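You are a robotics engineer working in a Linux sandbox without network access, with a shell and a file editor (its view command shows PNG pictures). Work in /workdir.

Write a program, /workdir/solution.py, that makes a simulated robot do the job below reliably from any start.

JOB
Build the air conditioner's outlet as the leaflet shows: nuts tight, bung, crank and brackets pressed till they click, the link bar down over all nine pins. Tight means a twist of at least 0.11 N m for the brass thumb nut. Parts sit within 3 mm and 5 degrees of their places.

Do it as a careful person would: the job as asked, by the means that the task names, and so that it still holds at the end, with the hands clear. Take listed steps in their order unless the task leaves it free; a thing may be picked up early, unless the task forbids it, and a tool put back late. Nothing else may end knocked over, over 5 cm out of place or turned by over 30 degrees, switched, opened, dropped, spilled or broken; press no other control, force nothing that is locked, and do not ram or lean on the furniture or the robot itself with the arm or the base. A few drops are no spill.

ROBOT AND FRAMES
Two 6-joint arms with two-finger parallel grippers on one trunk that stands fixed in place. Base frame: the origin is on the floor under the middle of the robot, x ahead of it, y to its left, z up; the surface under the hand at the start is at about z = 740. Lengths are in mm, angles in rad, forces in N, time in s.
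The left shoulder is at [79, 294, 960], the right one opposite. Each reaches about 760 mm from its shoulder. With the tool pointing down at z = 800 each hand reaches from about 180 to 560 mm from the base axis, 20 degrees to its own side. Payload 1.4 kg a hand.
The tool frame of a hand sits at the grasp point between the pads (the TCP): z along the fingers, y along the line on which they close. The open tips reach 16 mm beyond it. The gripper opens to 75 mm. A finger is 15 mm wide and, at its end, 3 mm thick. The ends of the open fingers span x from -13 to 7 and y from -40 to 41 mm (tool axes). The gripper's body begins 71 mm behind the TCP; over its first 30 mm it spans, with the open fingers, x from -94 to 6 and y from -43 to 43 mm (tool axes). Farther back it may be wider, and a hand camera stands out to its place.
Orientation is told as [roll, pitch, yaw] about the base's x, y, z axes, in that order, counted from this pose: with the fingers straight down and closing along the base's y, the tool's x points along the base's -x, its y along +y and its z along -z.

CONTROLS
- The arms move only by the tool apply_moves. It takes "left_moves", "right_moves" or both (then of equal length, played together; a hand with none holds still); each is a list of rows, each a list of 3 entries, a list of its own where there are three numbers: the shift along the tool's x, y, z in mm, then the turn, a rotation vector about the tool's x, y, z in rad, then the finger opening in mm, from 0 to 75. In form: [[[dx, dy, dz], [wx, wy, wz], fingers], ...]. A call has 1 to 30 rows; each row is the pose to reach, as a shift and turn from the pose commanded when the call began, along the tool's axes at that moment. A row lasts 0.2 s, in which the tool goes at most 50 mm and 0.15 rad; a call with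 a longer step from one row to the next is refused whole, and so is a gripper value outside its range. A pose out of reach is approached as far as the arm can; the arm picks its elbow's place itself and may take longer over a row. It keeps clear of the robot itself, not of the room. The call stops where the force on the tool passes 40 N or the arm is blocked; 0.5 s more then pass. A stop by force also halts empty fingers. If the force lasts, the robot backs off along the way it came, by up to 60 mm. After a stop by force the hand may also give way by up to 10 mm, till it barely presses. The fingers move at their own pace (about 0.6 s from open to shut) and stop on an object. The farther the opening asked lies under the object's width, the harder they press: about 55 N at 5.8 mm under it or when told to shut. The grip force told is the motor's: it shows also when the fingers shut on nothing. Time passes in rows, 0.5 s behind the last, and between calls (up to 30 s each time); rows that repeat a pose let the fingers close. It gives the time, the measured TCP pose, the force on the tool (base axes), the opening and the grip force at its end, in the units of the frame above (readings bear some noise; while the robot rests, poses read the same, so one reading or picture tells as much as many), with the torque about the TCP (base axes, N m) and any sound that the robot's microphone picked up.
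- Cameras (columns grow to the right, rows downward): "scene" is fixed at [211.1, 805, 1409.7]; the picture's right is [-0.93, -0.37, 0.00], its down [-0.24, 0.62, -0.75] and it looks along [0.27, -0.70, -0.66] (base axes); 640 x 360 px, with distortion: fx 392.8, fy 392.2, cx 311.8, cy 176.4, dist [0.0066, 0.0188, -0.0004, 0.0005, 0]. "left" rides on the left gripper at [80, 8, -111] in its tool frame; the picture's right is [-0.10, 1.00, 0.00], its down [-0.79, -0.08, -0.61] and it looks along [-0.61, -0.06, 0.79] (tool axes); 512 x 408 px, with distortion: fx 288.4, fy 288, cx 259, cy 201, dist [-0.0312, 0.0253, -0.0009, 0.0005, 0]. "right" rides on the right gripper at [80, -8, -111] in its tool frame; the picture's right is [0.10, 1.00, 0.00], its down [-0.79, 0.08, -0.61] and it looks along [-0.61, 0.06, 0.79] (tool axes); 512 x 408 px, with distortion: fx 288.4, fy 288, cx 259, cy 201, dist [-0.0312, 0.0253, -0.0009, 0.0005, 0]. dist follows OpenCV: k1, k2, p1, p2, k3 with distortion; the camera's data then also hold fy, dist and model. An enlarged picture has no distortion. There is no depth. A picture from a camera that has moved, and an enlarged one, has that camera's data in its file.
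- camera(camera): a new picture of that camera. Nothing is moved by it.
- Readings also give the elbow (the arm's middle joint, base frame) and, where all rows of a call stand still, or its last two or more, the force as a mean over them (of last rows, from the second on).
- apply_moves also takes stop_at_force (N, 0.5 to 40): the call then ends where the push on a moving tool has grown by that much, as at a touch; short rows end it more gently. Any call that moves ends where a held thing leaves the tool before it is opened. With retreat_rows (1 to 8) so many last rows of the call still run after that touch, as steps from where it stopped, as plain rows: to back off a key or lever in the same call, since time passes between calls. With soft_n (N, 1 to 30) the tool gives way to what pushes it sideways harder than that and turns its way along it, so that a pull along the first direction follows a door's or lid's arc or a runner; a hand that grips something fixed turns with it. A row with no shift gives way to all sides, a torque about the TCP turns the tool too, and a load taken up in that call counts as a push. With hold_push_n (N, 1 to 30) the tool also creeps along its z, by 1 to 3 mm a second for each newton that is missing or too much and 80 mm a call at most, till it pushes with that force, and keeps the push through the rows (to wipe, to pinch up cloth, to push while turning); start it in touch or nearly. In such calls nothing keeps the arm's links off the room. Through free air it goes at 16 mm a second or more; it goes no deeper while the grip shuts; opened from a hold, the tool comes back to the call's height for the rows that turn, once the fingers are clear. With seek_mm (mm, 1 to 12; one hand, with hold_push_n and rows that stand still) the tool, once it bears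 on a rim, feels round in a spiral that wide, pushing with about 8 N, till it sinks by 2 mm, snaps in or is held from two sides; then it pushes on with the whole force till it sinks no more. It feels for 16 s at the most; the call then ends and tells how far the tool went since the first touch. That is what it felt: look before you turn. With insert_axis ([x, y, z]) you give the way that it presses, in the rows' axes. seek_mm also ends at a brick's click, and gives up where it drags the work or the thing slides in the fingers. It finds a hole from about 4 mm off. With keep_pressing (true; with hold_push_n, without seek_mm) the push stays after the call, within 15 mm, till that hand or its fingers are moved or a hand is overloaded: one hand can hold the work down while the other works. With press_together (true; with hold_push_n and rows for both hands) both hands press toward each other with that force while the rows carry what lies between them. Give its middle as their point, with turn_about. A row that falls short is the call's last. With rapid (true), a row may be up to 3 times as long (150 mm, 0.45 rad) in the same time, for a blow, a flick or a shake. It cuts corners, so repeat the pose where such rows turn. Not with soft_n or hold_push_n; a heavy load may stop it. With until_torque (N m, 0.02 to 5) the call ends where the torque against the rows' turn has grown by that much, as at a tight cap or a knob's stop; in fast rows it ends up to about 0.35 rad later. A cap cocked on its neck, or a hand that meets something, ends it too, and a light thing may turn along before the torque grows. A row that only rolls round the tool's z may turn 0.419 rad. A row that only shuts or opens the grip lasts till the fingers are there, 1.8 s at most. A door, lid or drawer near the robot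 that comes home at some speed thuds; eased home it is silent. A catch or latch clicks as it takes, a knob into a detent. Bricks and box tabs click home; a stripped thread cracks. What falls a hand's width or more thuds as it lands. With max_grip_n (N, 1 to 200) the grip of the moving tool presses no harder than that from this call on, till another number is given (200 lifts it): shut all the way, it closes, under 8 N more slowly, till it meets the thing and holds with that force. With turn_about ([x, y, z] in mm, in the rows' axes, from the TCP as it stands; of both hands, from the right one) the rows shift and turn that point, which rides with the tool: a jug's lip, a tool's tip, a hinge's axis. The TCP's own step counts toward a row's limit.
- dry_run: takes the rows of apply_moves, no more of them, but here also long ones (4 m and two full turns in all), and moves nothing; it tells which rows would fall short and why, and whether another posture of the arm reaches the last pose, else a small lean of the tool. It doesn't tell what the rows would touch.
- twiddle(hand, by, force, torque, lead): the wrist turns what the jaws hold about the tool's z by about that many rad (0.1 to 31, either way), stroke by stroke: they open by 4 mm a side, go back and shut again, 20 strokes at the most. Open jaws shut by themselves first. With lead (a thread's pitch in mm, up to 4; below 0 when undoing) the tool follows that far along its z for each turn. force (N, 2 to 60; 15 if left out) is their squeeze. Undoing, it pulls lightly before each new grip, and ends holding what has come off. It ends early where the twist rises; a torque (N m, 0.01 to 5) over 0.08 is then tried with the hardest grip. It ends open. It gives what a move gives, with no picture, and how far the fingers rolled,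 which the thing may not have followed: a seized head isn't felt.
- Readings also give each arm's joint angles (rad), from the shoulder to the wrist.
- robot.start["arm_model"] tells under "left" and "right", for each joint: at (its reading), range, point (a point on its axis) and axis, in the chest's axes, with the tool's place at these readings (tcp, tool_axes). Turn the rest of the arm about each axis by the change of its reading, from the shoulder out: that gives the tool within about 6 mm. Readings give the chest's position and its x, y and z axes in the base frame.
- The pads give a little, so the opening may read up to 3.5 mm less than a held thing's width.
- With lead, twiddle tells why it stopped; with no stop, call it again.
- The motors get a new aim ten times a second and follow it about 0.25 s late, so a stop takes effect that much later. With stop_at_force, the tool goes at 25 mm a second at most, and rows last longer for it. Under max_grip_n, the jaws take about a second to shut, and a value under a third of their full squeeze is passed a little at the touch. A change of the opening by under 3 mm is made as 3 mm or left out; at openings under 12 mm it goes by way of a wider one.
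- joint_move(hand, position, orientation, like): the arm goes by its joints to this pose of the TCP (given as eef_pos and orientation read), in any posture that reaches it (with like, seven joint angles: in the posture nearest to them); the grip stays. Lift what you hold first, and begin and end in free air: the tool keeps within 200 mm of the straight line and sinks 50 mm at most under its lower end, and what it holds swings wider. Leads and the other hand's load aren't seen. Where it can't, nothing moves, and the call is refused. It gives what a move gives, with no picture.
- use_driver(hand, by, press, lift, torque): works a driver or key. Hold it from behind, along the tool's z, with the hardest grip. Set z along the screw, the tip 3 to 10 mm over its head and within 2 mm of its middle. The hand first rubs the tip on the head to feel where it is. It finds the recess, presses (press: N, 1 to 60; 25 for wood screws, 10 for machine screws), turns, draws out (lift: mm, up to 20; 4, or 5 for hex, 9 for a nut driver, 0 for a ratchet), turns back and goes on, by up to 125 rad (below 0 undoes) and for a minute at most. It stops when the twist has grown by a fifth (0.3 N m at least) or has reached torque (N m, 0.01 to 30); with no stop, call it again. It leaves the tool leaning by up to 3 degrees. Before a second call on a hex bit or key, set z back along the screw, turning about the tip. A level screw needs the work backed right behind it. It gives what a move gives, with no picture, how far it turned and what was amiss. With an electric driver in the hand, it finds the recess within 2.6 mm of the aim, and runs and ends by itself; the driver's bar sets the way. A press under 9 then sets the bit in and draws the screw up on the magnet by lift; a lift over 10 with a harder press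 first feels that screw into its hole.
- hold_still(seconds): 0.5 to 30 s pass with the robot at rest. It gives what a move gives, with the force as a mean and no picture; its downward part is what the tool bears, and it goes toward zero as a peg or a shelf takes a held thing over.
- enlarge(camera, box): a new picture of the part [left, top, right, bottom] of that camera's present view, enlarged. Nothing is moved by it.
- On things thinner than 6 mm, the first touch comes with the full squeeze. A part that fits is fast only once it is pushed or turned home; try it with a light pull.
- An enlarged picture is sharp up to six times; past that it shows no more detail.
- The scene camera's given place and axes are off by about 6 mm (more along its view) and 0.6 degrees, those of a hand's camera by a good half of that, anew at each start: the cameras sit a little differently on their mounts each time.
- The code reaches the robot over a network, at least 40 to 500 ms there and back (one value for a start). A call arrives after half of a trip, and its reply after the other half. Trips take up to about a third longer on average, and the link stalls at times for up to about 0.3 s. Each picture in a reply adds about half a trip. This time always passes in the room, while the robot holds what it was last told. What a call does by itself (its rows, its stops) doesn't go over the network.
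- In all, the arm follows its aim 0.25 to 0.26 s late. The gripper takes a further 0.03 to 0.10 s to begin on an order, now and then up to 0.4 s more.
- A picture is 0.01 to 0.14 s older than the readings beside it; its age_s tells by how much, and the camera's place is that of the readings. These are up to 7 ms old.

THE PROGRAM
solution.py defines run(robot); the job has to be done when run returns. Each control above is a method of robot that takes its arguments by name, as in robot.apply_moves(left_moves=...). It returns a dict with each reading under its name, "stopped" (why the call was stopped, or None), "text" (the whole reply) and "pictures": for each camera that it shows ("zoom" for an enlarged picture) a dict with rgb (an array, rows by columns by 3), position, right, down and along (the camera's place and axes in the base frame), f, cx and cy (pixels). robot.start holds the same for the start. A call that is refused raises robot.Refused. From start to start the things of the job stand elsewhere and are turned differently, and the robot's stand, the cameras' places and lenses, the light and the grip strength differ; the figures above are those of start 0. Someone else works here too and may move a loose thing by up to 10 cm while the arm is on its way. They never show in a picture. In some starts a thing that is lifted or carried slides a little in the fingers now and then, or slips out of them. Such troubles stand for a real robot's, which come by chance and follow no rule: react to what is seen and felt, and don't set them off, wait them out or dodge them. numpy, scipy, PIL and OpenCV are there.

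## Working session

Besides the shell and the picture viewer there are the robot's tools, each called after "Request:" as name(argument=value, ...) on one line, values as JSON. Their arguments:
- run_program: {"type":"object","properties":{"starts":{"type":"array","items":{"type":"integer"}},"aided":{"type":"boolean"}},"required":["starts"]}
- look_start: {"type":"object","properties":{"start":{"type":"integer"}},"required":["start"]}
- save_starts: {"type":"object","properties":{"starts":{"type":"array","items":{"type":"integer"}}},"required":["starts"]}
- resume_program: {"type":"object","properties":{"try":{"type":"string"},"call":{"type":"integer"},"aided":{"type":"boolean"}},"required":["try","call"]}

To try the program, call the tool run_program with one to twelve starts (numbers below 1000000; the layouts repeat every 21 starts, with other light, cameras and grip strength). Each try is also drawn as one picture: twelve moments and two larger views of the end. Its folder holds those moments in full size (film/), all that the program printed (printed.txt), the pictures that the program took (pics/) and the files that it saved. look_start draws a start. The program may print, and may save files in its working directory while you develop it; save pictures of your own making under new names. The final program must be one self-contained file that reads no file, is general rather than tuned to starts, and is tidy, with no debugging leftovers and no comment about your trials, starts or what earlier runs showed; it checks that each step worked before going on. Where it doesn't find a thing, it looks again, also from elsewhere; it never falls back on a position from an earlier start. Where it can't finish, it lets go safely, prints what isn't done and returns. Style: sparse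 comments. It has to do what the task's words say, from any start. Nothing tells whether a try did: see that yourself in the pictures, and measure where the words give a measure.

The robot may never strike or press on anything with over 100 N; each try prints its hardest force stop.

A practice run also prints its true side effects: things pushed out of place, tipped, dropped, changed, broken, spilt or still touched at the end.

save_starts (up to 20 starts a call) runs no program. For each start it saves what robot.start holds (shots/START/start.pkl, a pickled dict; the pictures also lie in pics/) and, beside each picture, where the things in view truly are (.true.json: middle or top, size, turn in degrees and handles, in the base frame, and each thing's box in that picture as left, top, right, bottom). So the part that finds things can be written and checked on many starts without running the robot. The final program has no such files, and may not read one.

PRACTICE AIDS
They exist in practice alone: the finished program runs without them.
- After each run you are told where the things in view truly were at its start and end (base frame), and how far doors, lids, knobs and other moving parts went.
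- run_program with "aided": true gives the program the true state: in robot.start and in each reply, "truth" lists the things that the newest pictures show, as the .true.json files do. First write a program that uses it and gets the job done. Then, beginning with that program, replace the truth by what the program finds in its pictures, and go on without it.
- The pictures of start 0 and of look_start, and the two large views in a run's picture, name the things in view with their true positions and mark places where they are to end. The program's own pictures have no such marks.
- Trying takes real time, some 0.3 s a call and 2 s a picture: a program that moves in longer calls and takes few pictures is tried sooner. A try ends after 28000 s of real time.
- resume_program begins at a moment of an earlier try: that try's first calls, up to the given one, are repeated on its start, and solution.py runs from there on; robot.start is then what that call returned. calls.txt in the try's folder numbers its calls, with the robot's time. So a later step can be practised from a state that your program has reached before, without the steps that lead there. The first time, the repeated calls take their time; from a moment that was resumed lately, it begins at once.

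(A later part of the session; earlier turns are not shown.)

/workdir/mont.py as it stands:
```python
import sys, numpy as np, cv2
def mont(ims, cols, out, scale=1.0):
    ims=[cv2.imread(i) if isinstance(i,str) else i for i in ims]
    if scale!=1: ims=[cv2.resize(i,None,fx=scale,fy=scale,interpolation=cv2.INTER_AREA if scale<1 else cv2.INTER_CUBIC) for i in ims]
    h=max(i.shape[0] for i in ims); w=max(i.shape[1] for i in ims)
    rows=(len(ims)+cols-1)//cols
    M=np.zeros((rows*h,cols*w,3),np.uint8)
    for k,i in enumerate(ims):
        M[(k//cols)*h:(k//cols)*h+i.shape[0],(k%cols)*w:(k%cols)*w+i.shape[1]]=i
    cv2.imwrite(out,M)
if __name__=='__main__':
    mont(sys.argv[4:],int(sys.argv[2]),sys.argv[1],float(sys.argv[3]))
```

```bash
cd /workdir && cat src/scene.py
```

```text
# ---------------------------------------------------------------- finding things

GRID_X, GRID_Y, CELL = np.arange(60, 1000, 4.0), np.arange(-720, 800, 4.0), 4.0
Blob = collections.namedtuple('Blob', 'p mm patch middle known')


def colours(view, white):
    hue, sat, val = cv2.split(cv2.cvtColor((view.img / white).astype(np.float32), cv2.COLOR_RGB2HSV))
    hue = (hue + 30) % 360 - 30
    out = np.zeros(hue.shape, np.uint8)
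    out[(sat < 0.1) | (sat < 0.25) & (hue > 15) & (hue < 105)] = PALE
    out[(hue >= 105) & (hue < 180) & (sat >= 0.1) & (sat < 0.4)] = MAT
    out[(val < 0.3) & (out != MAT) | (val < 0.23)] = DARK
    out[(hue > 17) & (hue < 40) & (sat > 0.3) & (val > 0.2)] = WOOD
    for colour, lo, hi, least in ((BRASS, 34, 60, 0.6), (ORANGE, 15, 34, 0.65), (RED, -15, 15, 0.5), (BLUE, 200, 230, 0.45)):
        out[(hue >= lo) & (hue < hi) & (sat > least) & (val > 0.08)] = colour
    return out


def plan_view(views, masks, z):
    """For each cell of the plane at height z, the share of the pictures whose mask covers it."""
    pts = np.stack(np.meshgrid(GRID_X, GRID_Y, [z], indexing='ij'), -1)[:, :, 0]
    share, weight = np.zeros((2,) + pts.shape[:2], np.float32)
    for view, mask in zip(views, masks):
        local = apply(inv(view.T), pts)
        uv = view.pixels(local)
        w = view.free(uv) * (local[..., 2] > 30) * (100 / np.linalg.norm(local, axis=2)) ** 3
        share += w * sample(mask.astype(np.float32), uv)
        weight += w
    return share / (weight + 1e-5)


def oblongs(share, length, width, most):
    """Places and headings at which an oblong of that size stands out."""
    n = int(math.hypot(length, width) / 2 / CELL) + 7
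    x, y = np.meshgrid(*[np.arange(-n, n + 1) * CELL] * 2, indexing='ij')
    yaws = np.arange(0, math.pi, min(5 * DEG, width / length))
    worth = []
    for a in yaws:
        out = np.maximum(np.abs(x * math.cos(a) + y * math.sin(a)) - length / 2,
                         np.abs(y * math.cos(a) - x * math.sin(a)) - width / 2)
        inside, ring = out < 0, (out > 4) & (out < 22)
        worth.append(cv2.filter2D(share, -1, inside / inside.sum() - ring / ring.sum(), borderType=cv2.BORDER_CONSTANT))
    which, worth = np.argmax(worth, 0), np.max(worth, 0)
    peaks = np.argwhere((worth == cv2.dilate(worth, disc(12))) & (worth > 0.25))
    peaks = sorted(map(tuple, peaks), key=lambda p: -worth[p])[:most]
    return [shift(GRID_X[i], GRID_Y[j]) @ rot_z(yaws[which[i, j]]) for i, j in peaks]


def level_pivot(kind, T):
    return pose(kind.middle, T[:3, :3].T)


class Scene:
    """What lies where, as far as the pictures have shown it."""

    def __init__(self, belief):
        self.belief, self.things, self.white, self.base = belief, [], {}, None
        self.bare, self.strange = np.zeros((2, len(GRID_X), len(GRID_Y)), bool)
        self.outline = oblong(GRID_X[0], GRID_X[-1], GRID_Y[0], GRID_Y[-1])
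        self.mistaken = []

    def all(self, kind):
        return [t for t in self.things if t.kind is kind]

    def loose(self, kind):
        return [t for t in self.all(kind) if t.seat is None and not t.held]

    def forget(self, thing):
        self.belief.forget(thing)
        if thing in self.things:
            self.things.remove(thing)

    def standing(self, but=None):
        for thing in self.things:
            if thing.seat is not None and thing is not but:
                thing.T = self.base.T @ thing.seat
        return [t for t in self.things if not t.held and t is not but]

    def paint(self, view):
        if view.colours is None:
            white = self.white.get(view.hand)
            view.colours = colours(view, np.percentile(view.img[~view.blocked], 93, axis=0) if white is None else white)
        return view.colours

    def screens(self, view, thing, T):
        """The other things that may hide some of this one."""
        found = [(BEAM, np.eye(4))] * bool(min(view.T[0, 3], T[0, 3]) < 200)
        tool = view.T @ inv(self.belief.mount(view.hand))
        ray = apply(T, thing.kind.middle) - view.T[:3, 3]
        for other in self.standing(thing) + [t for t in [view.load] if t and t.held and t is not thing]:
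            To = tool @ other.T if other.held else other.T
            d = apply(To, other.kind.middle) - view.T[:3, 3]
            beside = np.linalg.norm(d - ray * np.clip(d @ ray / (ray @ ray), 0, 1))
            if beside < other.kind.radius + thing.kind.radius and other.kind is not LEAFLET:
                found.append((other.kind.shape, To))
        return found

    def see(self, view, thing, least=0.55):
        """Refines the thing's pose on this picture, if it shows there about as expected."""
        view.T = self.belief.camera(view)
        self.paint(view)
        found = self.belief.match(view, thing, () if thing.held else self.screens(view, thing, thing.T))
        found.shown = found.amount > 8
        found.good = found.shown and found.score >= least and found.surprise < 60
        if found.good:
            self.belief.accept(view, found)
        return found

    def find_large(self, kind, views, least=0.4):
        thing = (self.all(kind) + [Thing(kind)])[0]
        masks = []
        for view in views:
            view.T = self.belief.camera(view)
            mask = (self.paint(view) == kind.colour) & self.telling(view, kind.colour)
            for other in self.standing(thing):
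                if other.kind.colour == kind.colour and (other.kind is not LEAFLET or kind is not BASE):
                    mask &= ~silhouette(other.kind.shape.solids, view, other.T, 3)
            masks.append(mask)
        aloft = kind in (BAR, LOUVRE)
        rest = TABLE + 15 * aloft
        length, width = (420, 130) if kind is LEAFLET else (kind.high - kind.low)[:2]
        share = plan_view(views, masks, rest + (0 if kind is LEAFLET else min(kind.high[2], 15) / 2))
        if kind is LEAFLET:
            share = cv2.morphologyEx(share, cv2.MORPH_CLOSE, disc(4))
        places = oblongs(share, length, width, 3)
        laid = [t.T for t in self.all(BAR) + self.all(LOUVRE)]
        if kind is RACK and laid:
            between = shift(*np.mean(laid, 0)[:2, 3]) @ rot_z(heading(laid[0]))
            places = [T for T in places if gap(T, between)[0] < 110] + [between]
        spread = (25, 25, 2, 2, 2, 4) if kind is LEAFLET else (14, 4, 5, 1.5, 1, 2) if aloft else (20, 20, 1.5, 0.5, 0.5, 4)
        best = None
        for place in places:
            for flip in range(360 // kind.turn % 2 + 1):
                T = raised(place, rest) @ rot_z(flip * math.pi) @ shift(y=-width / 2 * (kind is LEAFLET))
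                shown = sorted(views, key=lambda v: -silhouette(kind.shape.solids, v, T)[~v.blocked].sum())[:2]
                candidate, agree, amount = Thing(kind), 0.0, 0.0
                with self.belief.trial():
                    self.belief.put(candidate, T, spread, T)
                    for view in shown:
                        found = self.belief.match(view, candidate, self.screens(view, thing, T))
                        agree, amount = agree + found.score * found.amount, amount + found.amount
                        if found.score > 0.5:
                            self.belief.accept(view, found)
                if agree / (amount + 10) > least:
                    least, best = agree / (amount + 10), candidate.T
            if least > 0.8:
                break
        if best is None:
            return None
        if aloft or kind is LEAFLET:
            self.belief.put(thing, best, (6, 4, 4, 1.5, 1, 1.5), best)
        else:
            self.belief.put(thing, shift(*best[:2, 3], TABLE) @ rot_z(heading(best)), (10, 10, 0.2, 0.05, 0.05, 2))
        if thing not in self.things:
            self.things.append(thing)
        thing.worth = least
        return thing

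    def beneath(self, p):
        """The things that parts can rest on, each with how far p lies within its outline."""
        boards = [t for t in self.things if t.kind in BOARDS]
        return [(t, (t.kind.high - np.abs(apply(inv(t.T), p)))[:2].min()) for t in boards]

    def floors(self, p):
        """The heights that a part near p may rest at, each with the height of the surface around it."""
        found, covered = [], False
        for thing, inside in self.beneath(p):
            x, y, _ = apply(inv(thing.T), p)
            top = TABLE + BOARDS[thing.kind]
            covered |= inside > 15
            if inside > -15:
                found.append((top, top))
                found += [(TABLE + z, top) for hx, hy, r, z in HOLLOWS.get(thing.kind, ())
                          if math.hypot(x - hx, y - hy) < r + 14]
        return found + [(TABLE, TABLE)] * (not covered)

    def inside(self, p):
        return cv2.pointPolygonTest(np.float32(self.outline), (float(p[0]), float(p[1])), True)

    def table(self):
        cells = np.zeros(self.bare.shape, np.uint8)
        cv2.fillConvexPoly(cells, np.int32((self.outline - (GRID_X[0], GRID_Y[0])) / CELL)[:, ::-1], 1)
        return cv2.erode(cells, disc(1)) > 0

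    def telling(self, view, colour):
        """The pixels at which a part of that colour would stand out."""
        mask = ~view.blocked
        if colour in (PALE, DARK):
            p = view.on_plane(np.stack(np.meshgrid(np.arange(view.w), np.arange(view.h)), -1), TABLE)
            if colour == PALE:
                mask &= sample(np.pad(self.table(), 1).astype(np.uint8), (p[..., 1::-1] - (GRID_Y[0], GRID_X[0])) / CELL + 1) > 0
            mask &= ~silhouette(BEAM.solids, view, np.eye(4), view.f[0] / 30)
        return mask

    def blobs(self, view, colour, but=None):
        """Patches of that colour, of a part's size, that no known thing accounts for."""
        paint, known = self.paint(view), self.telling(view, colour)
        for other in self.standing(but):
            if other.kind.colour == colour:
                known &= ~silhouette(other.kind.shape.solids, view, other.T, view.f[0] / (25 if other.kind is LEAFLET else 110))
        mask = ((paint == colour) & known).astype(np.uint8)
        if colour == PALE:
            mask = cv2.morphologyEx(mask, cv2.MORPH_OPEN, disc(1 + view.f[0] / 700))
        mask = cv2.morphologyEx(mask, cv2.MORPH_CLOSE, disc(view.f[0] / 280))
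        n, index, stats, middles = cv2.connectedComponentsWithStats(mask)
        found = []
        for i in np.flatnonzero(stats[1:, 4] > 20) + 1:
            p = view.on_plane(middles[i], TABLE + (35 if colour == DARK else 10))
            mm = apply(inv(view.T), p)[2] / view.f[0]
            near = mm * view.f[0] < 650 and self.inside(p) > -20 and shoulder_distance(nearest_hand(p), p) < 780
            if near and 70 < stats[i, 4] * mm * mm < 3500 and stats[i, 2:4].max() * mm < 100:
                away = cv2.distanceTransform((index != i).astype(np.uint8), cv2.DIST_L2, 3)
                ground = [MAT] + [t.kind.colour for t, inside in self.beneath(p) if inside > -40 and t.kind.colour != colour]
                around = (away > 3) & (away < 4 + 8 / mm) & known
                if around.any() and np.isin(paint[around], ground).mean() > 0.3:
                    found.append(Blob(p, mm, index == i, middles[i], known))
        return found

    def identify(self, view, kind, blob, thing=None):
        """The pose of such a part that best explains the patch."""
        cut, uv = view.window(blob.middle, 1.5 * kind.radius / blob.mm, 56)
        target = sample(blob.patch.astype(np.float32), uv) > 0.5
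        known = view.free(uv, 0) & (sample(blob.known.astype(np.float32), uv) > 0.5)

        def centre(mask):
            return np.argwhere(mask).mean(0)[::-1] if mask.any() else vec(28, 28)

        def overlap(T, surface):
            mask = silhouette(kind.shape.solids, cut, T, floor=surface) & known
            return (mask & target).sum() / max((mask | target).sum(), 1), centre(mask)

        def guess(rest, yaw, floor, surface):
            z = floor + apply(rest, kind.middle)[2]
            T = shift(*view.on_plane(blob.middle, z)[:2], floor) @ rot_z(yaw * DEG) @ rest
            T = pose(cut.on_plane(aim, z) - cut.on_plane(overlap(T, surface)[1], z)) @ T
            bonus = 0.1 * min(blob.mm + 0.2, 1) * (rest[2, 2] > 0.99 and kind not in (CRANK, BRACKET))
            return overlap(T, surface)[0] + bonus, bonus, T, (rest, yaw, floor, surface)

        aim = centre(target)
        guesses = [guess(rest, yaw, *floor) for rest in kind.rests
                   for floor in self.floors(view.on_plane(blob.middle, TABLE + 8 + apply(rest, kind.middle)[2]))
                   for yaw in range(0, (kind.turn or 1) if abs(rest[2, 2]) > 0.99 else 360, 20)]
        guesses.sort(key=lambda g: -g[0])
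        best, tried = None, []
        screens = self.screens(view, thing or Thing(kind), guesses[0][2])
        for share, bonus, T, (rest, yaw, floor, surface) in guesses:
            if share < max(0.4, guesses[0][0] - 0.2) or len(tried) == 8:
                break
            if any(np.abs(T[:3, 1:] - other[:3, 1:]).max(0) @ (1, 1, 0.15) < 0.55 for other in tried):
                continue
            tried.append(T)
            spins = kind.turn or abs(T[2, 2]) < 0.9
            T = max((guess(rest, yaw + d * bool(spins), floor, surface) for d in (0, -7, 7)), key=lambda g: g[0])[2]
            reaches = [r for r in (14, 9, 6, 4) if r < 3.5 / blob.mm] + [3, 2, 2]
            found = fit(kind.shape, [view], T, (3, 3, 1.5, 1.5, 1.5, 10 if spins else 0.1), level_pivot(kind, T), reaches,
                        dark=kind.dark, screens=screens)
            found.worth = overlap(found.T, surface)[0] + 0.6 * found.score + bonus
            found.rest, found.floor = rest, floor
            if best is None or found.worth > best.worth:
                best = found
        return best

    def find_small(self, views, kinds=SMALL):
        """Adds the parts that are still missing."""
        for view in views:
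            view.T = self.belief.camera(view)
        for colour in sorted({k.colour for k in kinds if len(self.all(k)) < k.count}):
            patches = [(view, blob) for view in views for blob in self.blobs(view, colour)]
            finds = []
            for view, blob in sorted(patches, key=lambda vb: vb[1].mm):
                if any(f.worth > 1.3 and (silhouette(k.shape.solids, view, f.T) & blob.patch).sum() > 0.3 * blob.patch.sum()
                       for k, f in finds):
                    continue
                for kind in (k for k in kinds if k.colour == colour and len(self.all(k)) < k.count):
                    found = self.identify(view, kind, blob)
                    if found and found.score > 0.5 and self.inside(found.T[:3, 3]) > -8:
                        found.worth -= 0.002 * max(gap(found.T, self.base.T)[0] - 520, 0)
                        finds += [(kind, found)] * bool(found.worth > 0.9)
            for kind, found in sorted(finds, key=lambda kf: -kf[1].worth):
                thing = Thing(kind, found.T)
                taken = [t.middle() for t in self.standing() if t.kind in SMALL and t.kind.colour == colour]
                taken += [p for k, p in self.mistaken if k is kind and found.worth < 1.25]
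                if len(self.all(kind)) < kind.count and all(np.linalg.norm((thing.middle() - p)[:2]) > 0.8 * kind.radius + 8
                                                            for p in taken):
                    thing.worth = found.worth
                    self.things.append(thing)

    def gone(self, view, thing):
        """Whether the picture shows the thing's place without it."""
        mask = silhouette(thing.kind.shape.solids, view, thing.T)
        whole, (u, v) = mask.sum(), view.project(thing.middle())
        if not (0 < u < view.w and 0 < v < view.h and whole > 40):
            return False
        mask &= ~view.blocked
        for shape, T in self.screens(view, thing, thing.T):
            if T[2, 3] + shape.corners[:, 2].max() > TABLE + 26:
                mask &= ~silhouette(shape.solids[1:] if shape is BASE.shape else shape.solids, view, T)
        near = silhouette(thing.kind.shape.solids, view, thing.T, view.f[0] / 30 * (thing.kind in SMALL))
        return mask.sum() > 0.7 * whole and (near & (self.paint(view) == thing.kind.colour)).sum() < 0.2 * whole

    def review(self, view):
        """Brings the scene up to date with one wide picture."""
        for board in [t for t in self.things if t.kind in (BASE, VANE_BLOCK, PARTS_BLOCK)]:
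            if (silhouette(board.kind.shape.solids[:1], view, board.T) & ~view.blocked).sum() > 6000:
                self.see(view, board, 0.7)
        for thing in [t for kind in SMALL for t in self.loose(kind) if self.gone(view, t)]:
            self.forget(thing)
        self.find_small([view])

    def examine(self, view, thing):
        """Finds out anew, from a close picture, how a small part lies."""
        kind = thing.kind
        blobs = [b for b in self.blobs(view, kind.colour, thing) if np.linalg.norm((b.p - thing.middle())[:2]) < kind.radius + 25]
        finds = [f for f in (self.identify(view, kind, b, thing) for b in blobs) if f and f.worth > 0.95]
        if not finds:
            return False
        found = max(finds, key=lambda f: f.worth - 0.01 * gap(f.T, thing.T)[0])
        turn = found.T @ inv(found.rest)
        flat = shift(*turn[:2, 3], found.floor) @ rot_z(heading(turn)) @ found.rest
        stands = found.rest[2, 2] > 0.99
        spin = 0.1 if stands and not kind.turn else 4
        ways = [(flat, (4, 4, 0.4, 0.4, 0.4, spin) if stands else (4, 4, 0.7, 1.5, 1.5, spin), 0.07),
                (found.T, (4, 4, 4, 8, 8, spin), 0.0)]
        scores = []
        for T, spread, bonus in ways:
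            with self.belief.trial():
                self.belief.put(thing, T, spread)
                scores.append(self.see(view, thing, 0).score + bonus)
        self.belief.put(thing, *ways[np.argmax(scores)][:2])
        thing.worth = found.worth
        return self.see(view, thing).good

    def study(self, views):
        """Makes what it can of a set of pictures."""
        for view in views:
            if self.base is None:
                self.base = self.find_large(BASE, [view], 0.75)
                if self.base:
                    self.see(view, self.base)
        if self.base is None:
            return
        plates = {v: silhouette(BASE.shape.solids[:1], v, self.base.T) for v in views}
        for view in sorted(views, key=lambda v: -plates[v].sum()):
            view.T = self.belief.camera(view)
            plate = silhouette(BASE.shape.solids[:1], view, self.base.T) & ~view.blocked
            if plate.sum() > 2500 and self.see(view, self.base, 0.8).good and view.hand not in self.white:
                plate = silhouette(BASE.shape.solids[:1], view, self.base.T) & ~view.blocked
                self.white[view.hand] = np.percentile(view.img[plate], 70, axis=0)
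            view.colours = None
        self.bare |= plan_view(views, [self.paint(v) == MAT for v in views], TABLE) > 0.6
        cells = np.argwhere(cv2.morphologyEx(self.bare.astype(np.uint8), cv2.MORPH_OPEN, disc(3)))
        if len(cells):
            self.outline = cv2.boxPoints(cv2.minAreaRect(np.float32(cells * CELL + (GRID_X[0], GRID_Y[0]))))
        for kind in (LOUVRE, BAR, VANE_BLOCK, PARTS_BLOCK, RACK, LEAFLET):
            if not self.all(kind) and self.find_large(kind, views):
                for view in views:
                    self.see(view, self.all(kind)[0], 0.7)
        covered = plan_view(views, [~np.isin(self.paint(v), (MAT, DARK, 0)) for v in views], TABLE + 8) > 0.8
        self.find_small(views)
        covered = covered.astype(np.uint8)
        for thing in self.standing():
            cells = (apply(thing.T, thing.kind.shape.corners)[:, :2] - (GRID_X[0], GRID_Y[0])) / CELL
            hull = cv2.convexHull(np.int32(cells[:, ::-1]))
            cv2.fillConvexPoly(covered, hull, 0)
            cv2.polylines(covered, [hull], True, 0, 12)
        self.strange |= (cv2.morphologyEx(covered, cv2.MORPH_OPEN, disc(4)) > 0) & self.table()
```

View /workdir/start0/pics/000_scene.png

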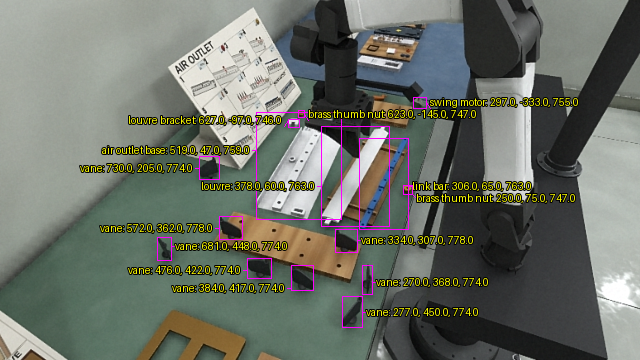

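```bash
cd /workdir && ls runs | tail -20; ls runs/021_start0 | head -20; ls runs/021_start0/pics | head; cat mk.sh build.sh; cat dev.py | head -80; cat off.py
```

```text
016_start18
016_start19
017_start1
017_start18
017_start5
017_start8
018_start1
018_start18
018_start5
018_start8
019_start1
019_start18
019_start5
020_start1
020_start18
020_start5
021_start0
021_start13
021_start16
021_start9
calls.txt
film
film.png
out.txt
pics
printed.txt
solution.py
v027.jpg
v028.jpg
v029.jpg
v030.jpg
v031.jpg
v032.jpg
v033.jpg
v034.jpg
v035.jpg
v036.jpg
v037.jpg
v038.jpg
v039.jpg
000_left.json
000_left.png
000_right.json
000_right.png
000_scene.json
000_scene.png
005_left.json
005_left.png
007_zoom.json
007_zoom.png
#!/bin/bash
# ./mk.sh "{start:[steps]}"  -> debug build
python - "$1" <<'P'
import pickle,sys
only=eval(sys.argv[1] or '{}')
tab=[(pickle.load(open(f'/workdir/shots/{s%21}/start.pkl','rb')),v) for s,v in only.items()]
tab=[(st['left_eef_pos']+st['right_eef_pos'],v) for st,v in tab]
src=''.join(open(f'/workdir/src/{f}.py').read() for f in 'kin see parts belief arm scene plan job dbg'.split())
if tab: src+=f"\ndef ONLY(st):\n    d,v=min(((np.abs(np.array(p)-(list(st['left_eef_pos'])+list(st['right_eef_pos']))).max(),v) for p,v in {tab}),key=lambda x:x[0])\n    return v if d<12 else None\n"
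open('/workdir/solution.py','w').write(src)
P
python -m pyflakes solution.py 2>/dev/null; python -c "import ast;ast.parse(open('/workdir/solution.py').read())"
#!/bin/bash
cd /workdir/src; cat $(for f in "$@"; do echo $f.py; done) > ../solution.py
import pickle,sys,glob,json,os
from mont import mont
for _f in ['kin','see']+[m for m in ['parts','belief','scene','plan'] if os.path.exists(f'/workdir/src/{m}.py')]: exec(open(f'/workdir/src/{_f}.py').read())
np.set_printoptions(precision=2,suppress=True,linewidth=170)
def campose(P): return pose(P['position'], Rotation.from_matrix(np.array([P['right'],P['down'],P['along']]).T).as_matrix())
def load(run):
    L=pickle.load(open(f'/workdir/runs/{run}/log.pkl','rb'))
    for e in L: e['view']=View(e['pic'],campose(e['pic']))
    return L
def draw(view,items,k=2,outline=False,gain=1.0,crop=None):
    im=view.raw[:,:,::-1]
    if gain!=1: im=(255*(im/255.)**(1/gain)).astype(np.uint8)
    im=cv2.resize(im,None,fx=k,fy=k,interpolation=cv2.INTER_CUBIC)
    for i,(s,T) in enumerate(items):
        _,uv,n,_,c=edge_points(s,view,T,outline)
        for p in uv: cv2.circle(im,tuple(np.round(((p+.5)*k-.5)*8).astype(int)),6,[(0,0,255),(0,255,0),(255,0,255),(0,255,255)][i%4],-1,cv2.LINE_AA,3)
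    if crop is not None: im=im[int(crop[1]*k):int(crop[3]*k),int(crop[0]*k):int(crop[2]*k)]
    return im
def grid(view,box=None,k=3,step=10,gain=1.0):
    if box is None: box=(0,0,view.w,view.h)
    im=view.raw[box[1]:box[3],box[0]:box[2],::-1]
    if gain!=1: im=(255*(im/255.)**(1/gain)).astype(np.uint8)
    im=cv2.resize(im,None,fx=k,fy=k,interpolation=cv2.INTER_CUBIC)
    for x in range(-(-box[0]//step)*step,box[2],step):
        for y in range(-(-box[1]//step)*step,box[3],step):
            p=(int((x-box[0]+.5)*k),int((y-box[1]+.5)*k)); big=x%(5*step)==0 and y%(5*step)==0
            cv2.circle(im,p,2 if big else 1,(0,0,255),-1)
            if big: cv2.putText(im,f'{x},{y}',(p[0]+3,p[1]-3),0,0.4,(0,255,255),1)
    return im
def ortho(view,T,x0,x1,y0,y1,k=4,step=10,gain=1.0):
    xs,ys=np.meshgrid(np.arange(x0,x1,1/k),np.arange(y1,y0,-1/k))
    im=sample(view.raw,view.project(apply(T,np.stack([xs,ys,0*xs],-1))))[:,:,::-1].copy()
    if gain!=1: im=(255*(im/255.)**(1/gain)).astype(np.uint8)
    for x in range(-(-x0//step)*step,x1,step):
        for y in range(-(-y0//step)*step,y1,step):
            p=(int((x-x0)*k),int((y1-y)*k)); big=x%(5*step)==0 and y%(5*step)==0
            cv2.circle(im,p,2 if big else 1,(0,0,255),-1)
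            if big: cv2.putText(im,f'{x},{y}',(p[0]+3,p[1]-3),0,0.4,(0,200,255),1)
    return im
def gripmask(L):
    for h in SIDE:
        V=[e for e in L if e['hand']==h and e['pic'].get('dist') is not None]
        if not V: continue
        a=np.array([e['view'].img.max(2) for e in V]); m=(np.percentile(a,85,axis=0)<85).astype(np.uint8)
        m=cv2.morphologyEx(m,cv2.MORPH_OPEN,np.ones((3,3))); m=cv2.morphologyEx(m,cv2.MORPH_CLOSE,np.ones((9,9)))
        m=cv2.dilate(m,np.ones((9,9))); v0=V[0]['view']
        for e in L:
            if e['hand']!=h: continue
            v=e['view']; uv=np.stack(np.meshgrid(np.arange(v.w),np.arange(v.h)),-1)
            v.blocked=sample(m*255,(uv-v.c)/v.f*v0.f+v0.c)>100
def refine(make,par,groups,free=None,reaches=(6,4,3,2,2),dark=0,outline=False,sig=2.0,verbose=True,psig=None,tone=None):
    """groups: list of [views, T]; refines the shape's numbers and all T together"""
    free=list(par) if free is None else free; p0=dict(par); par=dict(par); m=len(free)
    for reach in reaches:
        S=make(**par); dP=[]
        for n in free:
            E=make(**{**par,n:par[n]+1e-3}).edges
            dP.append((E[S.of,:3]+S.at[:,None]*(E[S.of,3:6]-E[S.of,:3])-S.points)/1e-3)
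        dP=np.stack(dP,2); N=m+6*len(groups); rows=[]
        for gi,(views,T) in enumerate(groups):
            for v in views:
                k,uv,n,ln,c=edge_points(S,v,T,outline)
                if not len(k): continue
                d,g=edge_search(v.img if tone is None else tone(v),uv,n,reach,np.where(S.rim[k],1 if dark<=0 else -1,dark*c))
                C=inv(v.T)@T; X=apply(C,S.points[k]); a=n*v.f/X[:,2:]
                a=np.column_stack([a,-(a*X[:,:2]).sum(1)/X[:,2]])@C[:3,:3]
                rows.append((gi,np.column_stack([np.einsum('ij,ijk->ik',a,dP[k]),a,np.cross(S.points[k],a)]),d,np.minimum(ln/6,1)*g*g/(g*g+9)))
        x=np.zeros(N); ps=vec(10,10,10,.1,.1,.1) if psig is None else np.array(psig)
        for spread in (.6*reach,.4*reach,.3*reach,.3*reach):
            H=np.diag(np.r_[np.full(m,1/sig**2),np.tile(1/ps**2,len(groups))]); b=np.zeros(N); b[:m]=[(p0[n]-par[n])/sig**2 for n in free]; rs=[]
            for gi,J,d,w0 in rows:
                ix=np.r_[:m,m+6*gi:m+6*gi+6]; r=d-J@x[ix]; w=w0/(1+(r/spread)**2)**2/max(spread,.7)**2
                H[np.ix_(ix,ix)]+=J.T@(J*w[:,None]); b[ix]+=J.T@(w*d); rs.append(np.abs(r)[w0>.1*w0.max()])
            x=np.linalg.solve(H,b)
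        for i,n in enumerate(free): par[n]+=x[i]
        for gi,g in enumerate(groups): g[1]=g[1]@exp(x[m+6*gi:m+6*gi+6])
    sd=np.sqrt(np.diag(np.linalg.inv(H)))
    if verbose: print('med res %.2f'%np.median(np.concatenate(rs)),' '.join(f'{n}={par[n]:.2f}({sd[i]:.2f})' for i,n in enumerate(free)))
    return par
from dev import *
from truth import things
import time
def prep(run):
    L=load(run); told={}
    for e in L:
        h=e['hand']; v=e['view']; v.hand=h
        if h not in told: told[h]=inv(read_pose(h,e['read']))@campose(e['pic'])
        v.read=campose(e['pic'])@inv(told[h]); v.q=read_joints(h,e['read']); v.opening=e['read'][h+'_opening']
    return L
def startof(run): return pickle.load(open('/workdir/shots/%s/start.pkl'%run.split('start')[1],'rb'))
def block_view(B,v):
    v.T=B.mount(v.hand); v.blocked=silhouette(gripper_solids(v.opening),v,np.eye(4),3)
def calibrated(run):
    L=prep(run); B=Belief(startof(run))
    for h in SIDE: B.match_fingers(h,[e['view'] for e in L if e['hand']==h and e['name'] in('g75','gz75','gz20')])
    tr=[t for t in L[0]['truth'] if t['name']=='air outlet base'][0]; base=Thing(BASE); B.put(base,pose(tr['centre'][:2]+[740])@rot_z(tr['yaw']*DEG),(1,1,.2,.05,.05,1))
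    V=[e['view'] for e in L if e['name'] in('base','survey')]
    for v in V:
        block_view(B,v); B.move_to(v.hand,v.q); f=B.match(v,base)
        if f.amount>10 and f.score>.5: B.accept(v,f)
    for v in V: v.T=B.camera(v)
    return B,base,V,L
def mosaic(V,z=745,x0=150,x1=850,y0=-560,y1=640,k=1):
    ys,xs=np.meshgrid(np.arange(y1,y0,-1/k),np.arange(x1,x0,-1/k)); P=np.stack([xs,ys,0*xs+z],-1)
    best=np.zeros(xs.shape); im=np.zeros(xs.shape+(3,),np.uint8)
    for v in V:
        uv=v.project(P); r=v.T[:3,3]-P; w=(r[...,2]/np.linalg.norm(r,axis=2))*v.free(uv)*(apply(inv(v.T),P)[...,2]>30)
        m=w>best; im[m]=sample(v.raw,uv)[m]; best=np.maximum(best,w)
    return im[:,:,::-1].copy()
if __name__=='__main__':
    mont([mosaic(calibrated(r)[2]) for r in sys.argv[1:]],1,'v/a.png')
def pic(run,name):
    P=json.load(open(f'/workdir/runs/{run}/pics/{name}.json')); P['rgb']=cv2.imread(f'/workdir/runs/{run}/pics/{name}.png')[:,:,::-1]; return P
def runof(s): return f'008_start{s}' if s<10 else f'016_start{s}'
```

```bash
cd /workdir && sed -n 1,140p runs/021_start0/out.txt | cut -c1-190
```

```text
   4 c1       trim [ 1.6 -0.9  0.2] 0.1
   6 c2       trim [-0.1 -1.6  0.1] 0.3
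  11 c3       trim [-0.3  0.9  0.4] 0.1
  11 c6 fingers left True [ 1.1 -2.8 -0.7  0.   0.   0.1]
  15 c7       trim [-0.2  1.9 -1.5] 0.3
  19 c9       trim [-0.6 -1.3  0.6] 0.2
  22 c11       trim [-0.2  1.3 -0.1] 0.3
  25 c13       trim [-0.8 -0.5 -0.1] 0.5
  29 c15       trim [-0.6  0.5  0.6] 0.2
  32 c17       trim [ 0.7 -0.9  0.9] 0.2
  37 c19       trim [ 1.4 -0.7 -0. ] 0.2
  44 c21       trim [-0.8 -0.7 -0.2] 0.3
  47 c23       trim [ 0.4 -0.8  0.3] 0.4
  50 c25       trim [-0.5 -0.8  0.8] 0.2
  54 c27       trim [0.1 0.6 0.2] 0.2
  59 c28       trim [2.9 0.3 2. ] 0.2
  59 c31 fingers right True [-2.1  0.6  0.4 -0.   0.1  0.1]
  63 c32       trim [ 0.1 -0.2 -1.9] 0.5
  67 c34       trim [-1.4  2.4 -0.3] 0.2
  70 c36       trim [ 1.2  0.  -1.1] 0.4
  73 c38       trim [-1.6  0.4  0. ] 0.3
  77 c40       trim [ 0.9 -0.3 -0.6] 0.2
  80 c42       trim [-0.5  0.7 -0.4] 0.4
  85 c44       trim [-1.3  0.1  0.5] 0.2
  92 c46       trim [ 0.1 -0.3  0.1] 0.2
  95 c48       trim [ 0.5  0.6 -0.8] 0.3
  99 c50       trim [-1.7  0.3 -0.1] 0.3
  99 c51   thing base [515.9  42.2 739.8] y-87 t0 w0.94
  99 c51   thing louvre [376.   56.2 760.5] y86 t2 w0.95
  99 c51   thing link bar [303.1  61.6 759.2] y-94 t0 w0.89
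  99 c51   thing vane block [454.  331.  740.1] y2 t0 w0.86
  99 c51   thing parts block [ 452.3 -243.6  740. ] y2 t0 w0.96
  99 c51   thing rack [348.9  58.2 740. ] y86 t0 w0.91
  99 c51   thing leaflet [669.8 -68.  744.2] y-90 t1 w0.91
  99 c51   thing vane [725.9 197.3 740.3] y139 t0 w1.52
  99 c51   thing vane [268.7 367.5 740.1] y16 t1 w1.40
  99 c51   thing vane [473.6 418.1 740.2] y94 t0 w1.40
  99 c51   thing vane [679.6 444.8 740.1] y61 t0 w1.39
  99 c51   thing vane [572.1 357.1 745.5] y-87 t0 w1.38
  99 c51   thing vane [386.3 414.5 740. ] y-98 t0 w1.37
  99 c51   thing vane [276.7 446.4 740. ] y155 t0 w1.36
  99 c51   thing vane [335.2 303.8 745. ] y-88 t0 w1.31
  99 c51   thing motor [ 292.8 -335.9  739.9] y-47 t0 w1.49
  99 c51   thing bracket [ 630.4 -119.8  745.6] y-166 t90 w1.39
  99 c51   thing bracket [ 586.6 -339.8  745.7] y13 t90 w1.34
  99 c51   thing nut [247.5  72.1 739.9] y-0 t0 w1.44
  99 c51   thing nut [ 619.9 -149.3  740. ] y-0 t0 w1.41
  99 c51   thing crank [ 436.1 -324.1  746.4] y-77 t89 w1.36
  99 c51   thing bung [ 475.9 -329.4  739.9] y0 t0 w1.53
  99 c51 FIT bung [-20.   42.    6.2] cpu23
 123 c52       trim [1.8 0.3 0.8] 0.4
 123 c53     v27 see parts block 0.88/105 s3 [-0.5  0.   1.9  0.2  0.1 -0.1] 
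 123 c54     v28 see bung 0.98/65 s1 [ 0.   0.   1.2 -0.1  0.   0.2] 
 123 c54   examine bung True [ 476.2 -329.   740.1] y0 t0 w1.54
 123 c54  carry bung right w17.0 cost5.9 from [ 474.5 -335.5  765.8] y-105 t40 to [551.3  60.4 771.6] y-147 t40 base
 129 c55       trim [ 0.7 -1.   0.4] 0.4
 129 c56     v29 see bung 0.82/68 s1 [-0.9 -0.3  0.4  0.3  0.4  0. ] 
 132 c57       trim [-0.7 -0.   0.5] 0.4
 132 c58     v30 see bung 0.79/74 s2 [0.3 0.  0.5 0.2 0.3 0. ] 
 135 c60     v31 see bung 0.80/95 s1 [ 0.2  0.3 -0.3  0.   0.4  0.1] 
 141 c64     v32 held bung 0.63/68 s2 [-0.2 -0.4  0.   0.8  0.5 -1.2] 
 141 c64  picked inhand [ 0.1 -0.  -0.1  0.3  0.2 -1.1]
 141 c64  place w 15.1 54.8
 148 c66       trim [-0.3  0.6  0.5] 0.2
 148 c67     v33 see base 0.98/211 s1 [-0.9  0.7 -0.4  0.1  0.1 -0.1] 
 148 c68     v34 see base 0.99/198 s0 [-0.1 -0.1  0.2  0.   0.1 -0. ] 
 148 c68     v34 held bung 0.76/36 s0 [-0.2  0.1  0.3 -0.2  0.2  0.2] 
 152 c69       trim [ 0.1 -0.4 -0.1] 0.3
 152 c70     v35 see base 0.98/133 s1 [-0.1  0.   0.2  0.  -0.   0. ] 
 152 c70     v35 held bung 0.76/48 s0 [-0.2  0.1  0.3 -0.2 -0.2  0.1] 
 152 c70    misfit [0.9 0.5] [-0.8 -0.3] F [array([0.4, 1.2, 1.3])]
 155 c71       trim [0.5 0.3 0. ] 0.2
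 155 c72     v36 see base 0.59/139 s16 [-0.9 -0.1 -0.2 -0.  -0.1  0.1] BAD
 155 c72     v36 held bung 0.69/48 s1 [-0.2  0.1  0.3 -0.3 -0.1  0.1] 
 155 c72    misfit [0.6 0.9] [-0.1  0.5] F [array([-8.1, -6.1,  1.7])]
 158 c74     v37 see base 0.97/120 s2 [-1.8  2.1 -0.4 -0.1  0.1  0.2] 
 158 c74     v37 held bung 0.69/51 s0 [-0.   0.1  0.  -0.3 -0.1  0.1] 
 158 c74    misfit [2.1 7. ] [ 1.8 -1.1] F [array([-4.1, -3.3,  2.4])]
 162 c76     v38 see base 0.97/123 s2 [ 0.1  2.3 -0.7 -0.1  0.2  0.1] 
 162 c76     v38 held bung 0.67/50 s0 [-0.1  0.1  0.1 -0.3 -0.1  0.1] 
 162 c76    misfit [2.7 7.1] [ 2.7 -0.2] F [array([-6.2, -5.2,  4.6])]
 164 c78     v39 see base 0.96/211 s4 [ 1.7  2.6  0.4  0.  -0.1  0.2] 
 167 c79       trim [-0.6 -0.8 -0.8] 0.2
 167 c80     v40 see base 0.97/129 s14 [-0.9  0.8  0.1  0.  -0.   0.1] 
 167 c80     v40 held bung 0.68/49 s1 [-0.   0.1  0.  -0.4 -0.1  0.1] 
 167 c80    misfit [ 1.8 -0.3] [-0.7 -1.7] F [array([ 3.6,  2.7, -2. ])]
 170 c81       trim [1.1 0.3 1.7] 0.2
 170 c82     v41 see base 0.98/146 s5 [-0.1 -0.2 -0.5 -0.1  0.2 -0. ] 
 170 c82     v41 held bung 0.72/46 s0 [-0.1  0.1  0.1 -0.2  0.   0.1] 
 170 c82    misfit [1.3 2.6] [0.8 1. ] F [array([-3.1, -1.4,  1. ])]
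 173 c83       trim [-0.5 -1.3 -1.6] 0.2
 173 c84     v42 see base 0.98/124 s4 [ 0.4 -0.4  0.2 -0.  -0.  -0.1] 
 173 c84     v42 held bung 0.68/50 s0 [-0.1  0.   0.1 -0.2 -0.1  0.1] 
 173 c84    misfit [ 1.5 -1.2] [-1.3 -0.7] F [array([-0.8, -1.4, -0.2])]
 176 c86     v43 see base 0.97/118 s0 [-1.1 -0.2 -0.6 -0.   0.1 -0. ] 
 176 c86     v43 held bung 0.70/51 s0 [-0.   0.   0.  -0.2  0.   0. ] 
 176 c86    misfit [1.1 6.2] [0.8 0.6] F [array([-3.9, -3.4,  2.1])]
 180 c88     v44 see base 0.96/116 s0 [ 0.4  0.5 -1.  -0.1  0.2 -0. ] 
 180 c88     v44 held bung 0.75/52 s0 [ 0.2  0.  -0.3 -0.3  0.   0.1] 
 180 c88    misfit [1.  5.2] [0.8 0.6] F [array([-3. , -4.2,  5.2])]
 183 c90     v45 see base 0.97/208 s22 [-4.7 -2.9  1.   0.1 -0.2 -0.1] 
 186 c91       trim [-3.1 -2.1 -4.8] 1.2
 186 c92     v46 see base 0.35/107 s9 [-0.9 -0.7 -1.2 -0.   0.2 -0.1] BAD
 186 c92     v46 held bung 0.81/54 s0 [-0.1  0.   0.1 -0.2 -0.   0. ] 
 186 c92    misfit [ 5.  -4.1] [-4.4 -2.1] F [array([ 4.3,  3.6, -1.4])]
 189 c93       trim [-3.6 -2.5 -4.2] 1.0
 189 c94     v47 see base 0.76/109 s21 [-1.6 -0.8 -1.8  0.   0.3 -0.1] 
 189 c94     v47 held bung 0.78/54 s0 [ 0.  -0.  -0.  -0.1  0.1 -0. ] 
 189 c94    misfit [ 3.9 -1.7] [-3.4 -1.9] F [array([-3.8, -2.3, -1.8])]
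 192 c95       trim [-2.6 -1.5 -2.8] 0.8
 192 c96     v48 see base 0.76/114 s6 [-0.2  0.2 -0.5  0.   0.1 -0. ] 
 192 c96     v48 held bung 0.81/52 s0 [-0.   0.   0.  -0.2 -0.   0.1] 
 192 c96    misfit [ 3.7 -1.8] [-3.3 -1.7] F [array([ 3.9,  2.8, -2.1])]
 195 c98     v49 see base 0.97/118 s0 [-0.6 -0.   0.8 -0.  -0.2 -0.1] 
 195 c98     v49 held bung 0.82/51 s0 [-0.1  0.   0.2 -0.1  0.   0. ] 
 195 c98    misfit [1.  5.5] [0.8 0.6] F [array([-5.4, -4.6,  2.3])]
 199 c100     v50 see base 0.97/120 s2 [ 2.   1.6  0.9 -0.  -0.1 -0. ] 
 199 c100     v50 held bung 0.81/49 s0 [-0.1  0.   0.1 -0.2  0.   0. ] 
 199 c100    misfit [1.3 5.1] [1.  0.7] F [array([-4. , -3.3,  1.2])]
 202 c102     v51 see base 0.92/206 s25 [-0.8  0.2  1.9  0.3 -0.2  0.4] 
 205 c103       trim [-2.2 -2.9 -4.4] 1.0
 205 c104     v52 see base 0.61/110 s11 [-1.  -0.6 -0.8 -0.   0.2 -0.1] 
 205 c104     v52 held bung 0.83/53 s0 [-0.   0.   0.  -0.1  0.  -0. ] 
 205 c104    misfit [ 3.2 -2.7] [-2.  -2.4] F [array([ 3.9,  2. , -3.3])]
 208 c105       trim [-2.2 -2.2 -3.5] 0.9
 208 c106     v53 see base 0.76/113 s7 [-0.2 -0.1 -0.7 -0.   0.2 -0. ] 
 208 c106     v53 held bung 0.78/52 s0 [-0.1  0.   0.1 -0.1 -0.1  0. ] 
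 208 c106    misfit [ 3.5 -2.2] [-2.8 -2.2] F [array([ 0. , -0.1, -3.3])]
 211 c107       trim [-2.1 -2.1 -2.9] 0.7
 211 c108     v54 see base 0.78/116 s2 [ 0.   0.1 -0.2  0.   0.1 -0. ] 
 211 c108     v54 held bung 0.79/51 s0 [-0.1  0.   0.1 -0.1  0.   0. ] 
 211 c108    misfit [ 3.6 -2.1] [-2.8 -2.2] F [array([ 0.8,  0.4, -2.8])]
 214 c110     v55 see base 0.95/117 s1 [-1.9 -0.   0.4 -0.1 -0.3 -0.1] 
 214 c110     v55 held bung 0.81/51 s0 [-0.   0.   0.1 -0.1 -0.   0. ] 
 214 c110    misfit [1.  5.5] [0.7 0.6] F [array([-3.8, -3.3,  1.4])]
 218 c112     v56 see base 1.00/117 s1 [ 0.3  2.3  0.5 -0.1 -0.2  0. ] 
 218 c112     v56 held bung 0.75/50 s0 [ 0.1 -0.  -0.1 -0.1  0.1  0. ] 
 218 c112    misfit [1.1 5.3] [0.9 0.7] F [array([-4.2, -4.7,  1.9])]
 220 c114     v57 see base 0.94/211 s40 [-0.7 -0.8  2.4  0.2 -0.4  0.1] 
 224 c115       trim [-1.8 -1.1 -2.3] 0.4
```

```bash
cd /workdir && cat runs/021_start0/pics/007_zoom.json; echo; cat runs/021_start0/pics/005_left.json; echo; head -12 runs/021_start0/calls.txt | cut -c1-200
```

```text
{"position": [323.7, 127.0, 994.1], "right": [0.2685, 0.9632, 0.006], "down": [0.6341, -0.1815, 0.7516], "along": [0.7251, -0.198, -0.6596], "f": 1143.7, "cx": 567.6, "cy": 232.4, "age_s": 0.049}
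{"position": [323.7, 127.0, 994.1], "right": [0.2685, 0.9632, 0.006], "down": [0.6341, -0.1815, 0.7516], "along": [0.7251, -0.198, -0.6596], "f": 288.4, "cx": 259.0, "cy": 201.0, "fy": 288.0, "dist": [-0.0312, 0.0253, -0.0009, 0.0005, 0], "model": "radial", "age_s": 0.03}
1 3.7 s apply_moves
2 6.3 s apply_moves
3 11.1 s apply_moves
4 11.4 s camera
5 12.0 s enlarge
6 12.5 s enlarge
7 15.1 s apply_moves
8 15.5 s camera
9 18.6 s apply_moves
10 18.9 s camera
11 22.1 s apply_moves
12 22.4 s camera
```

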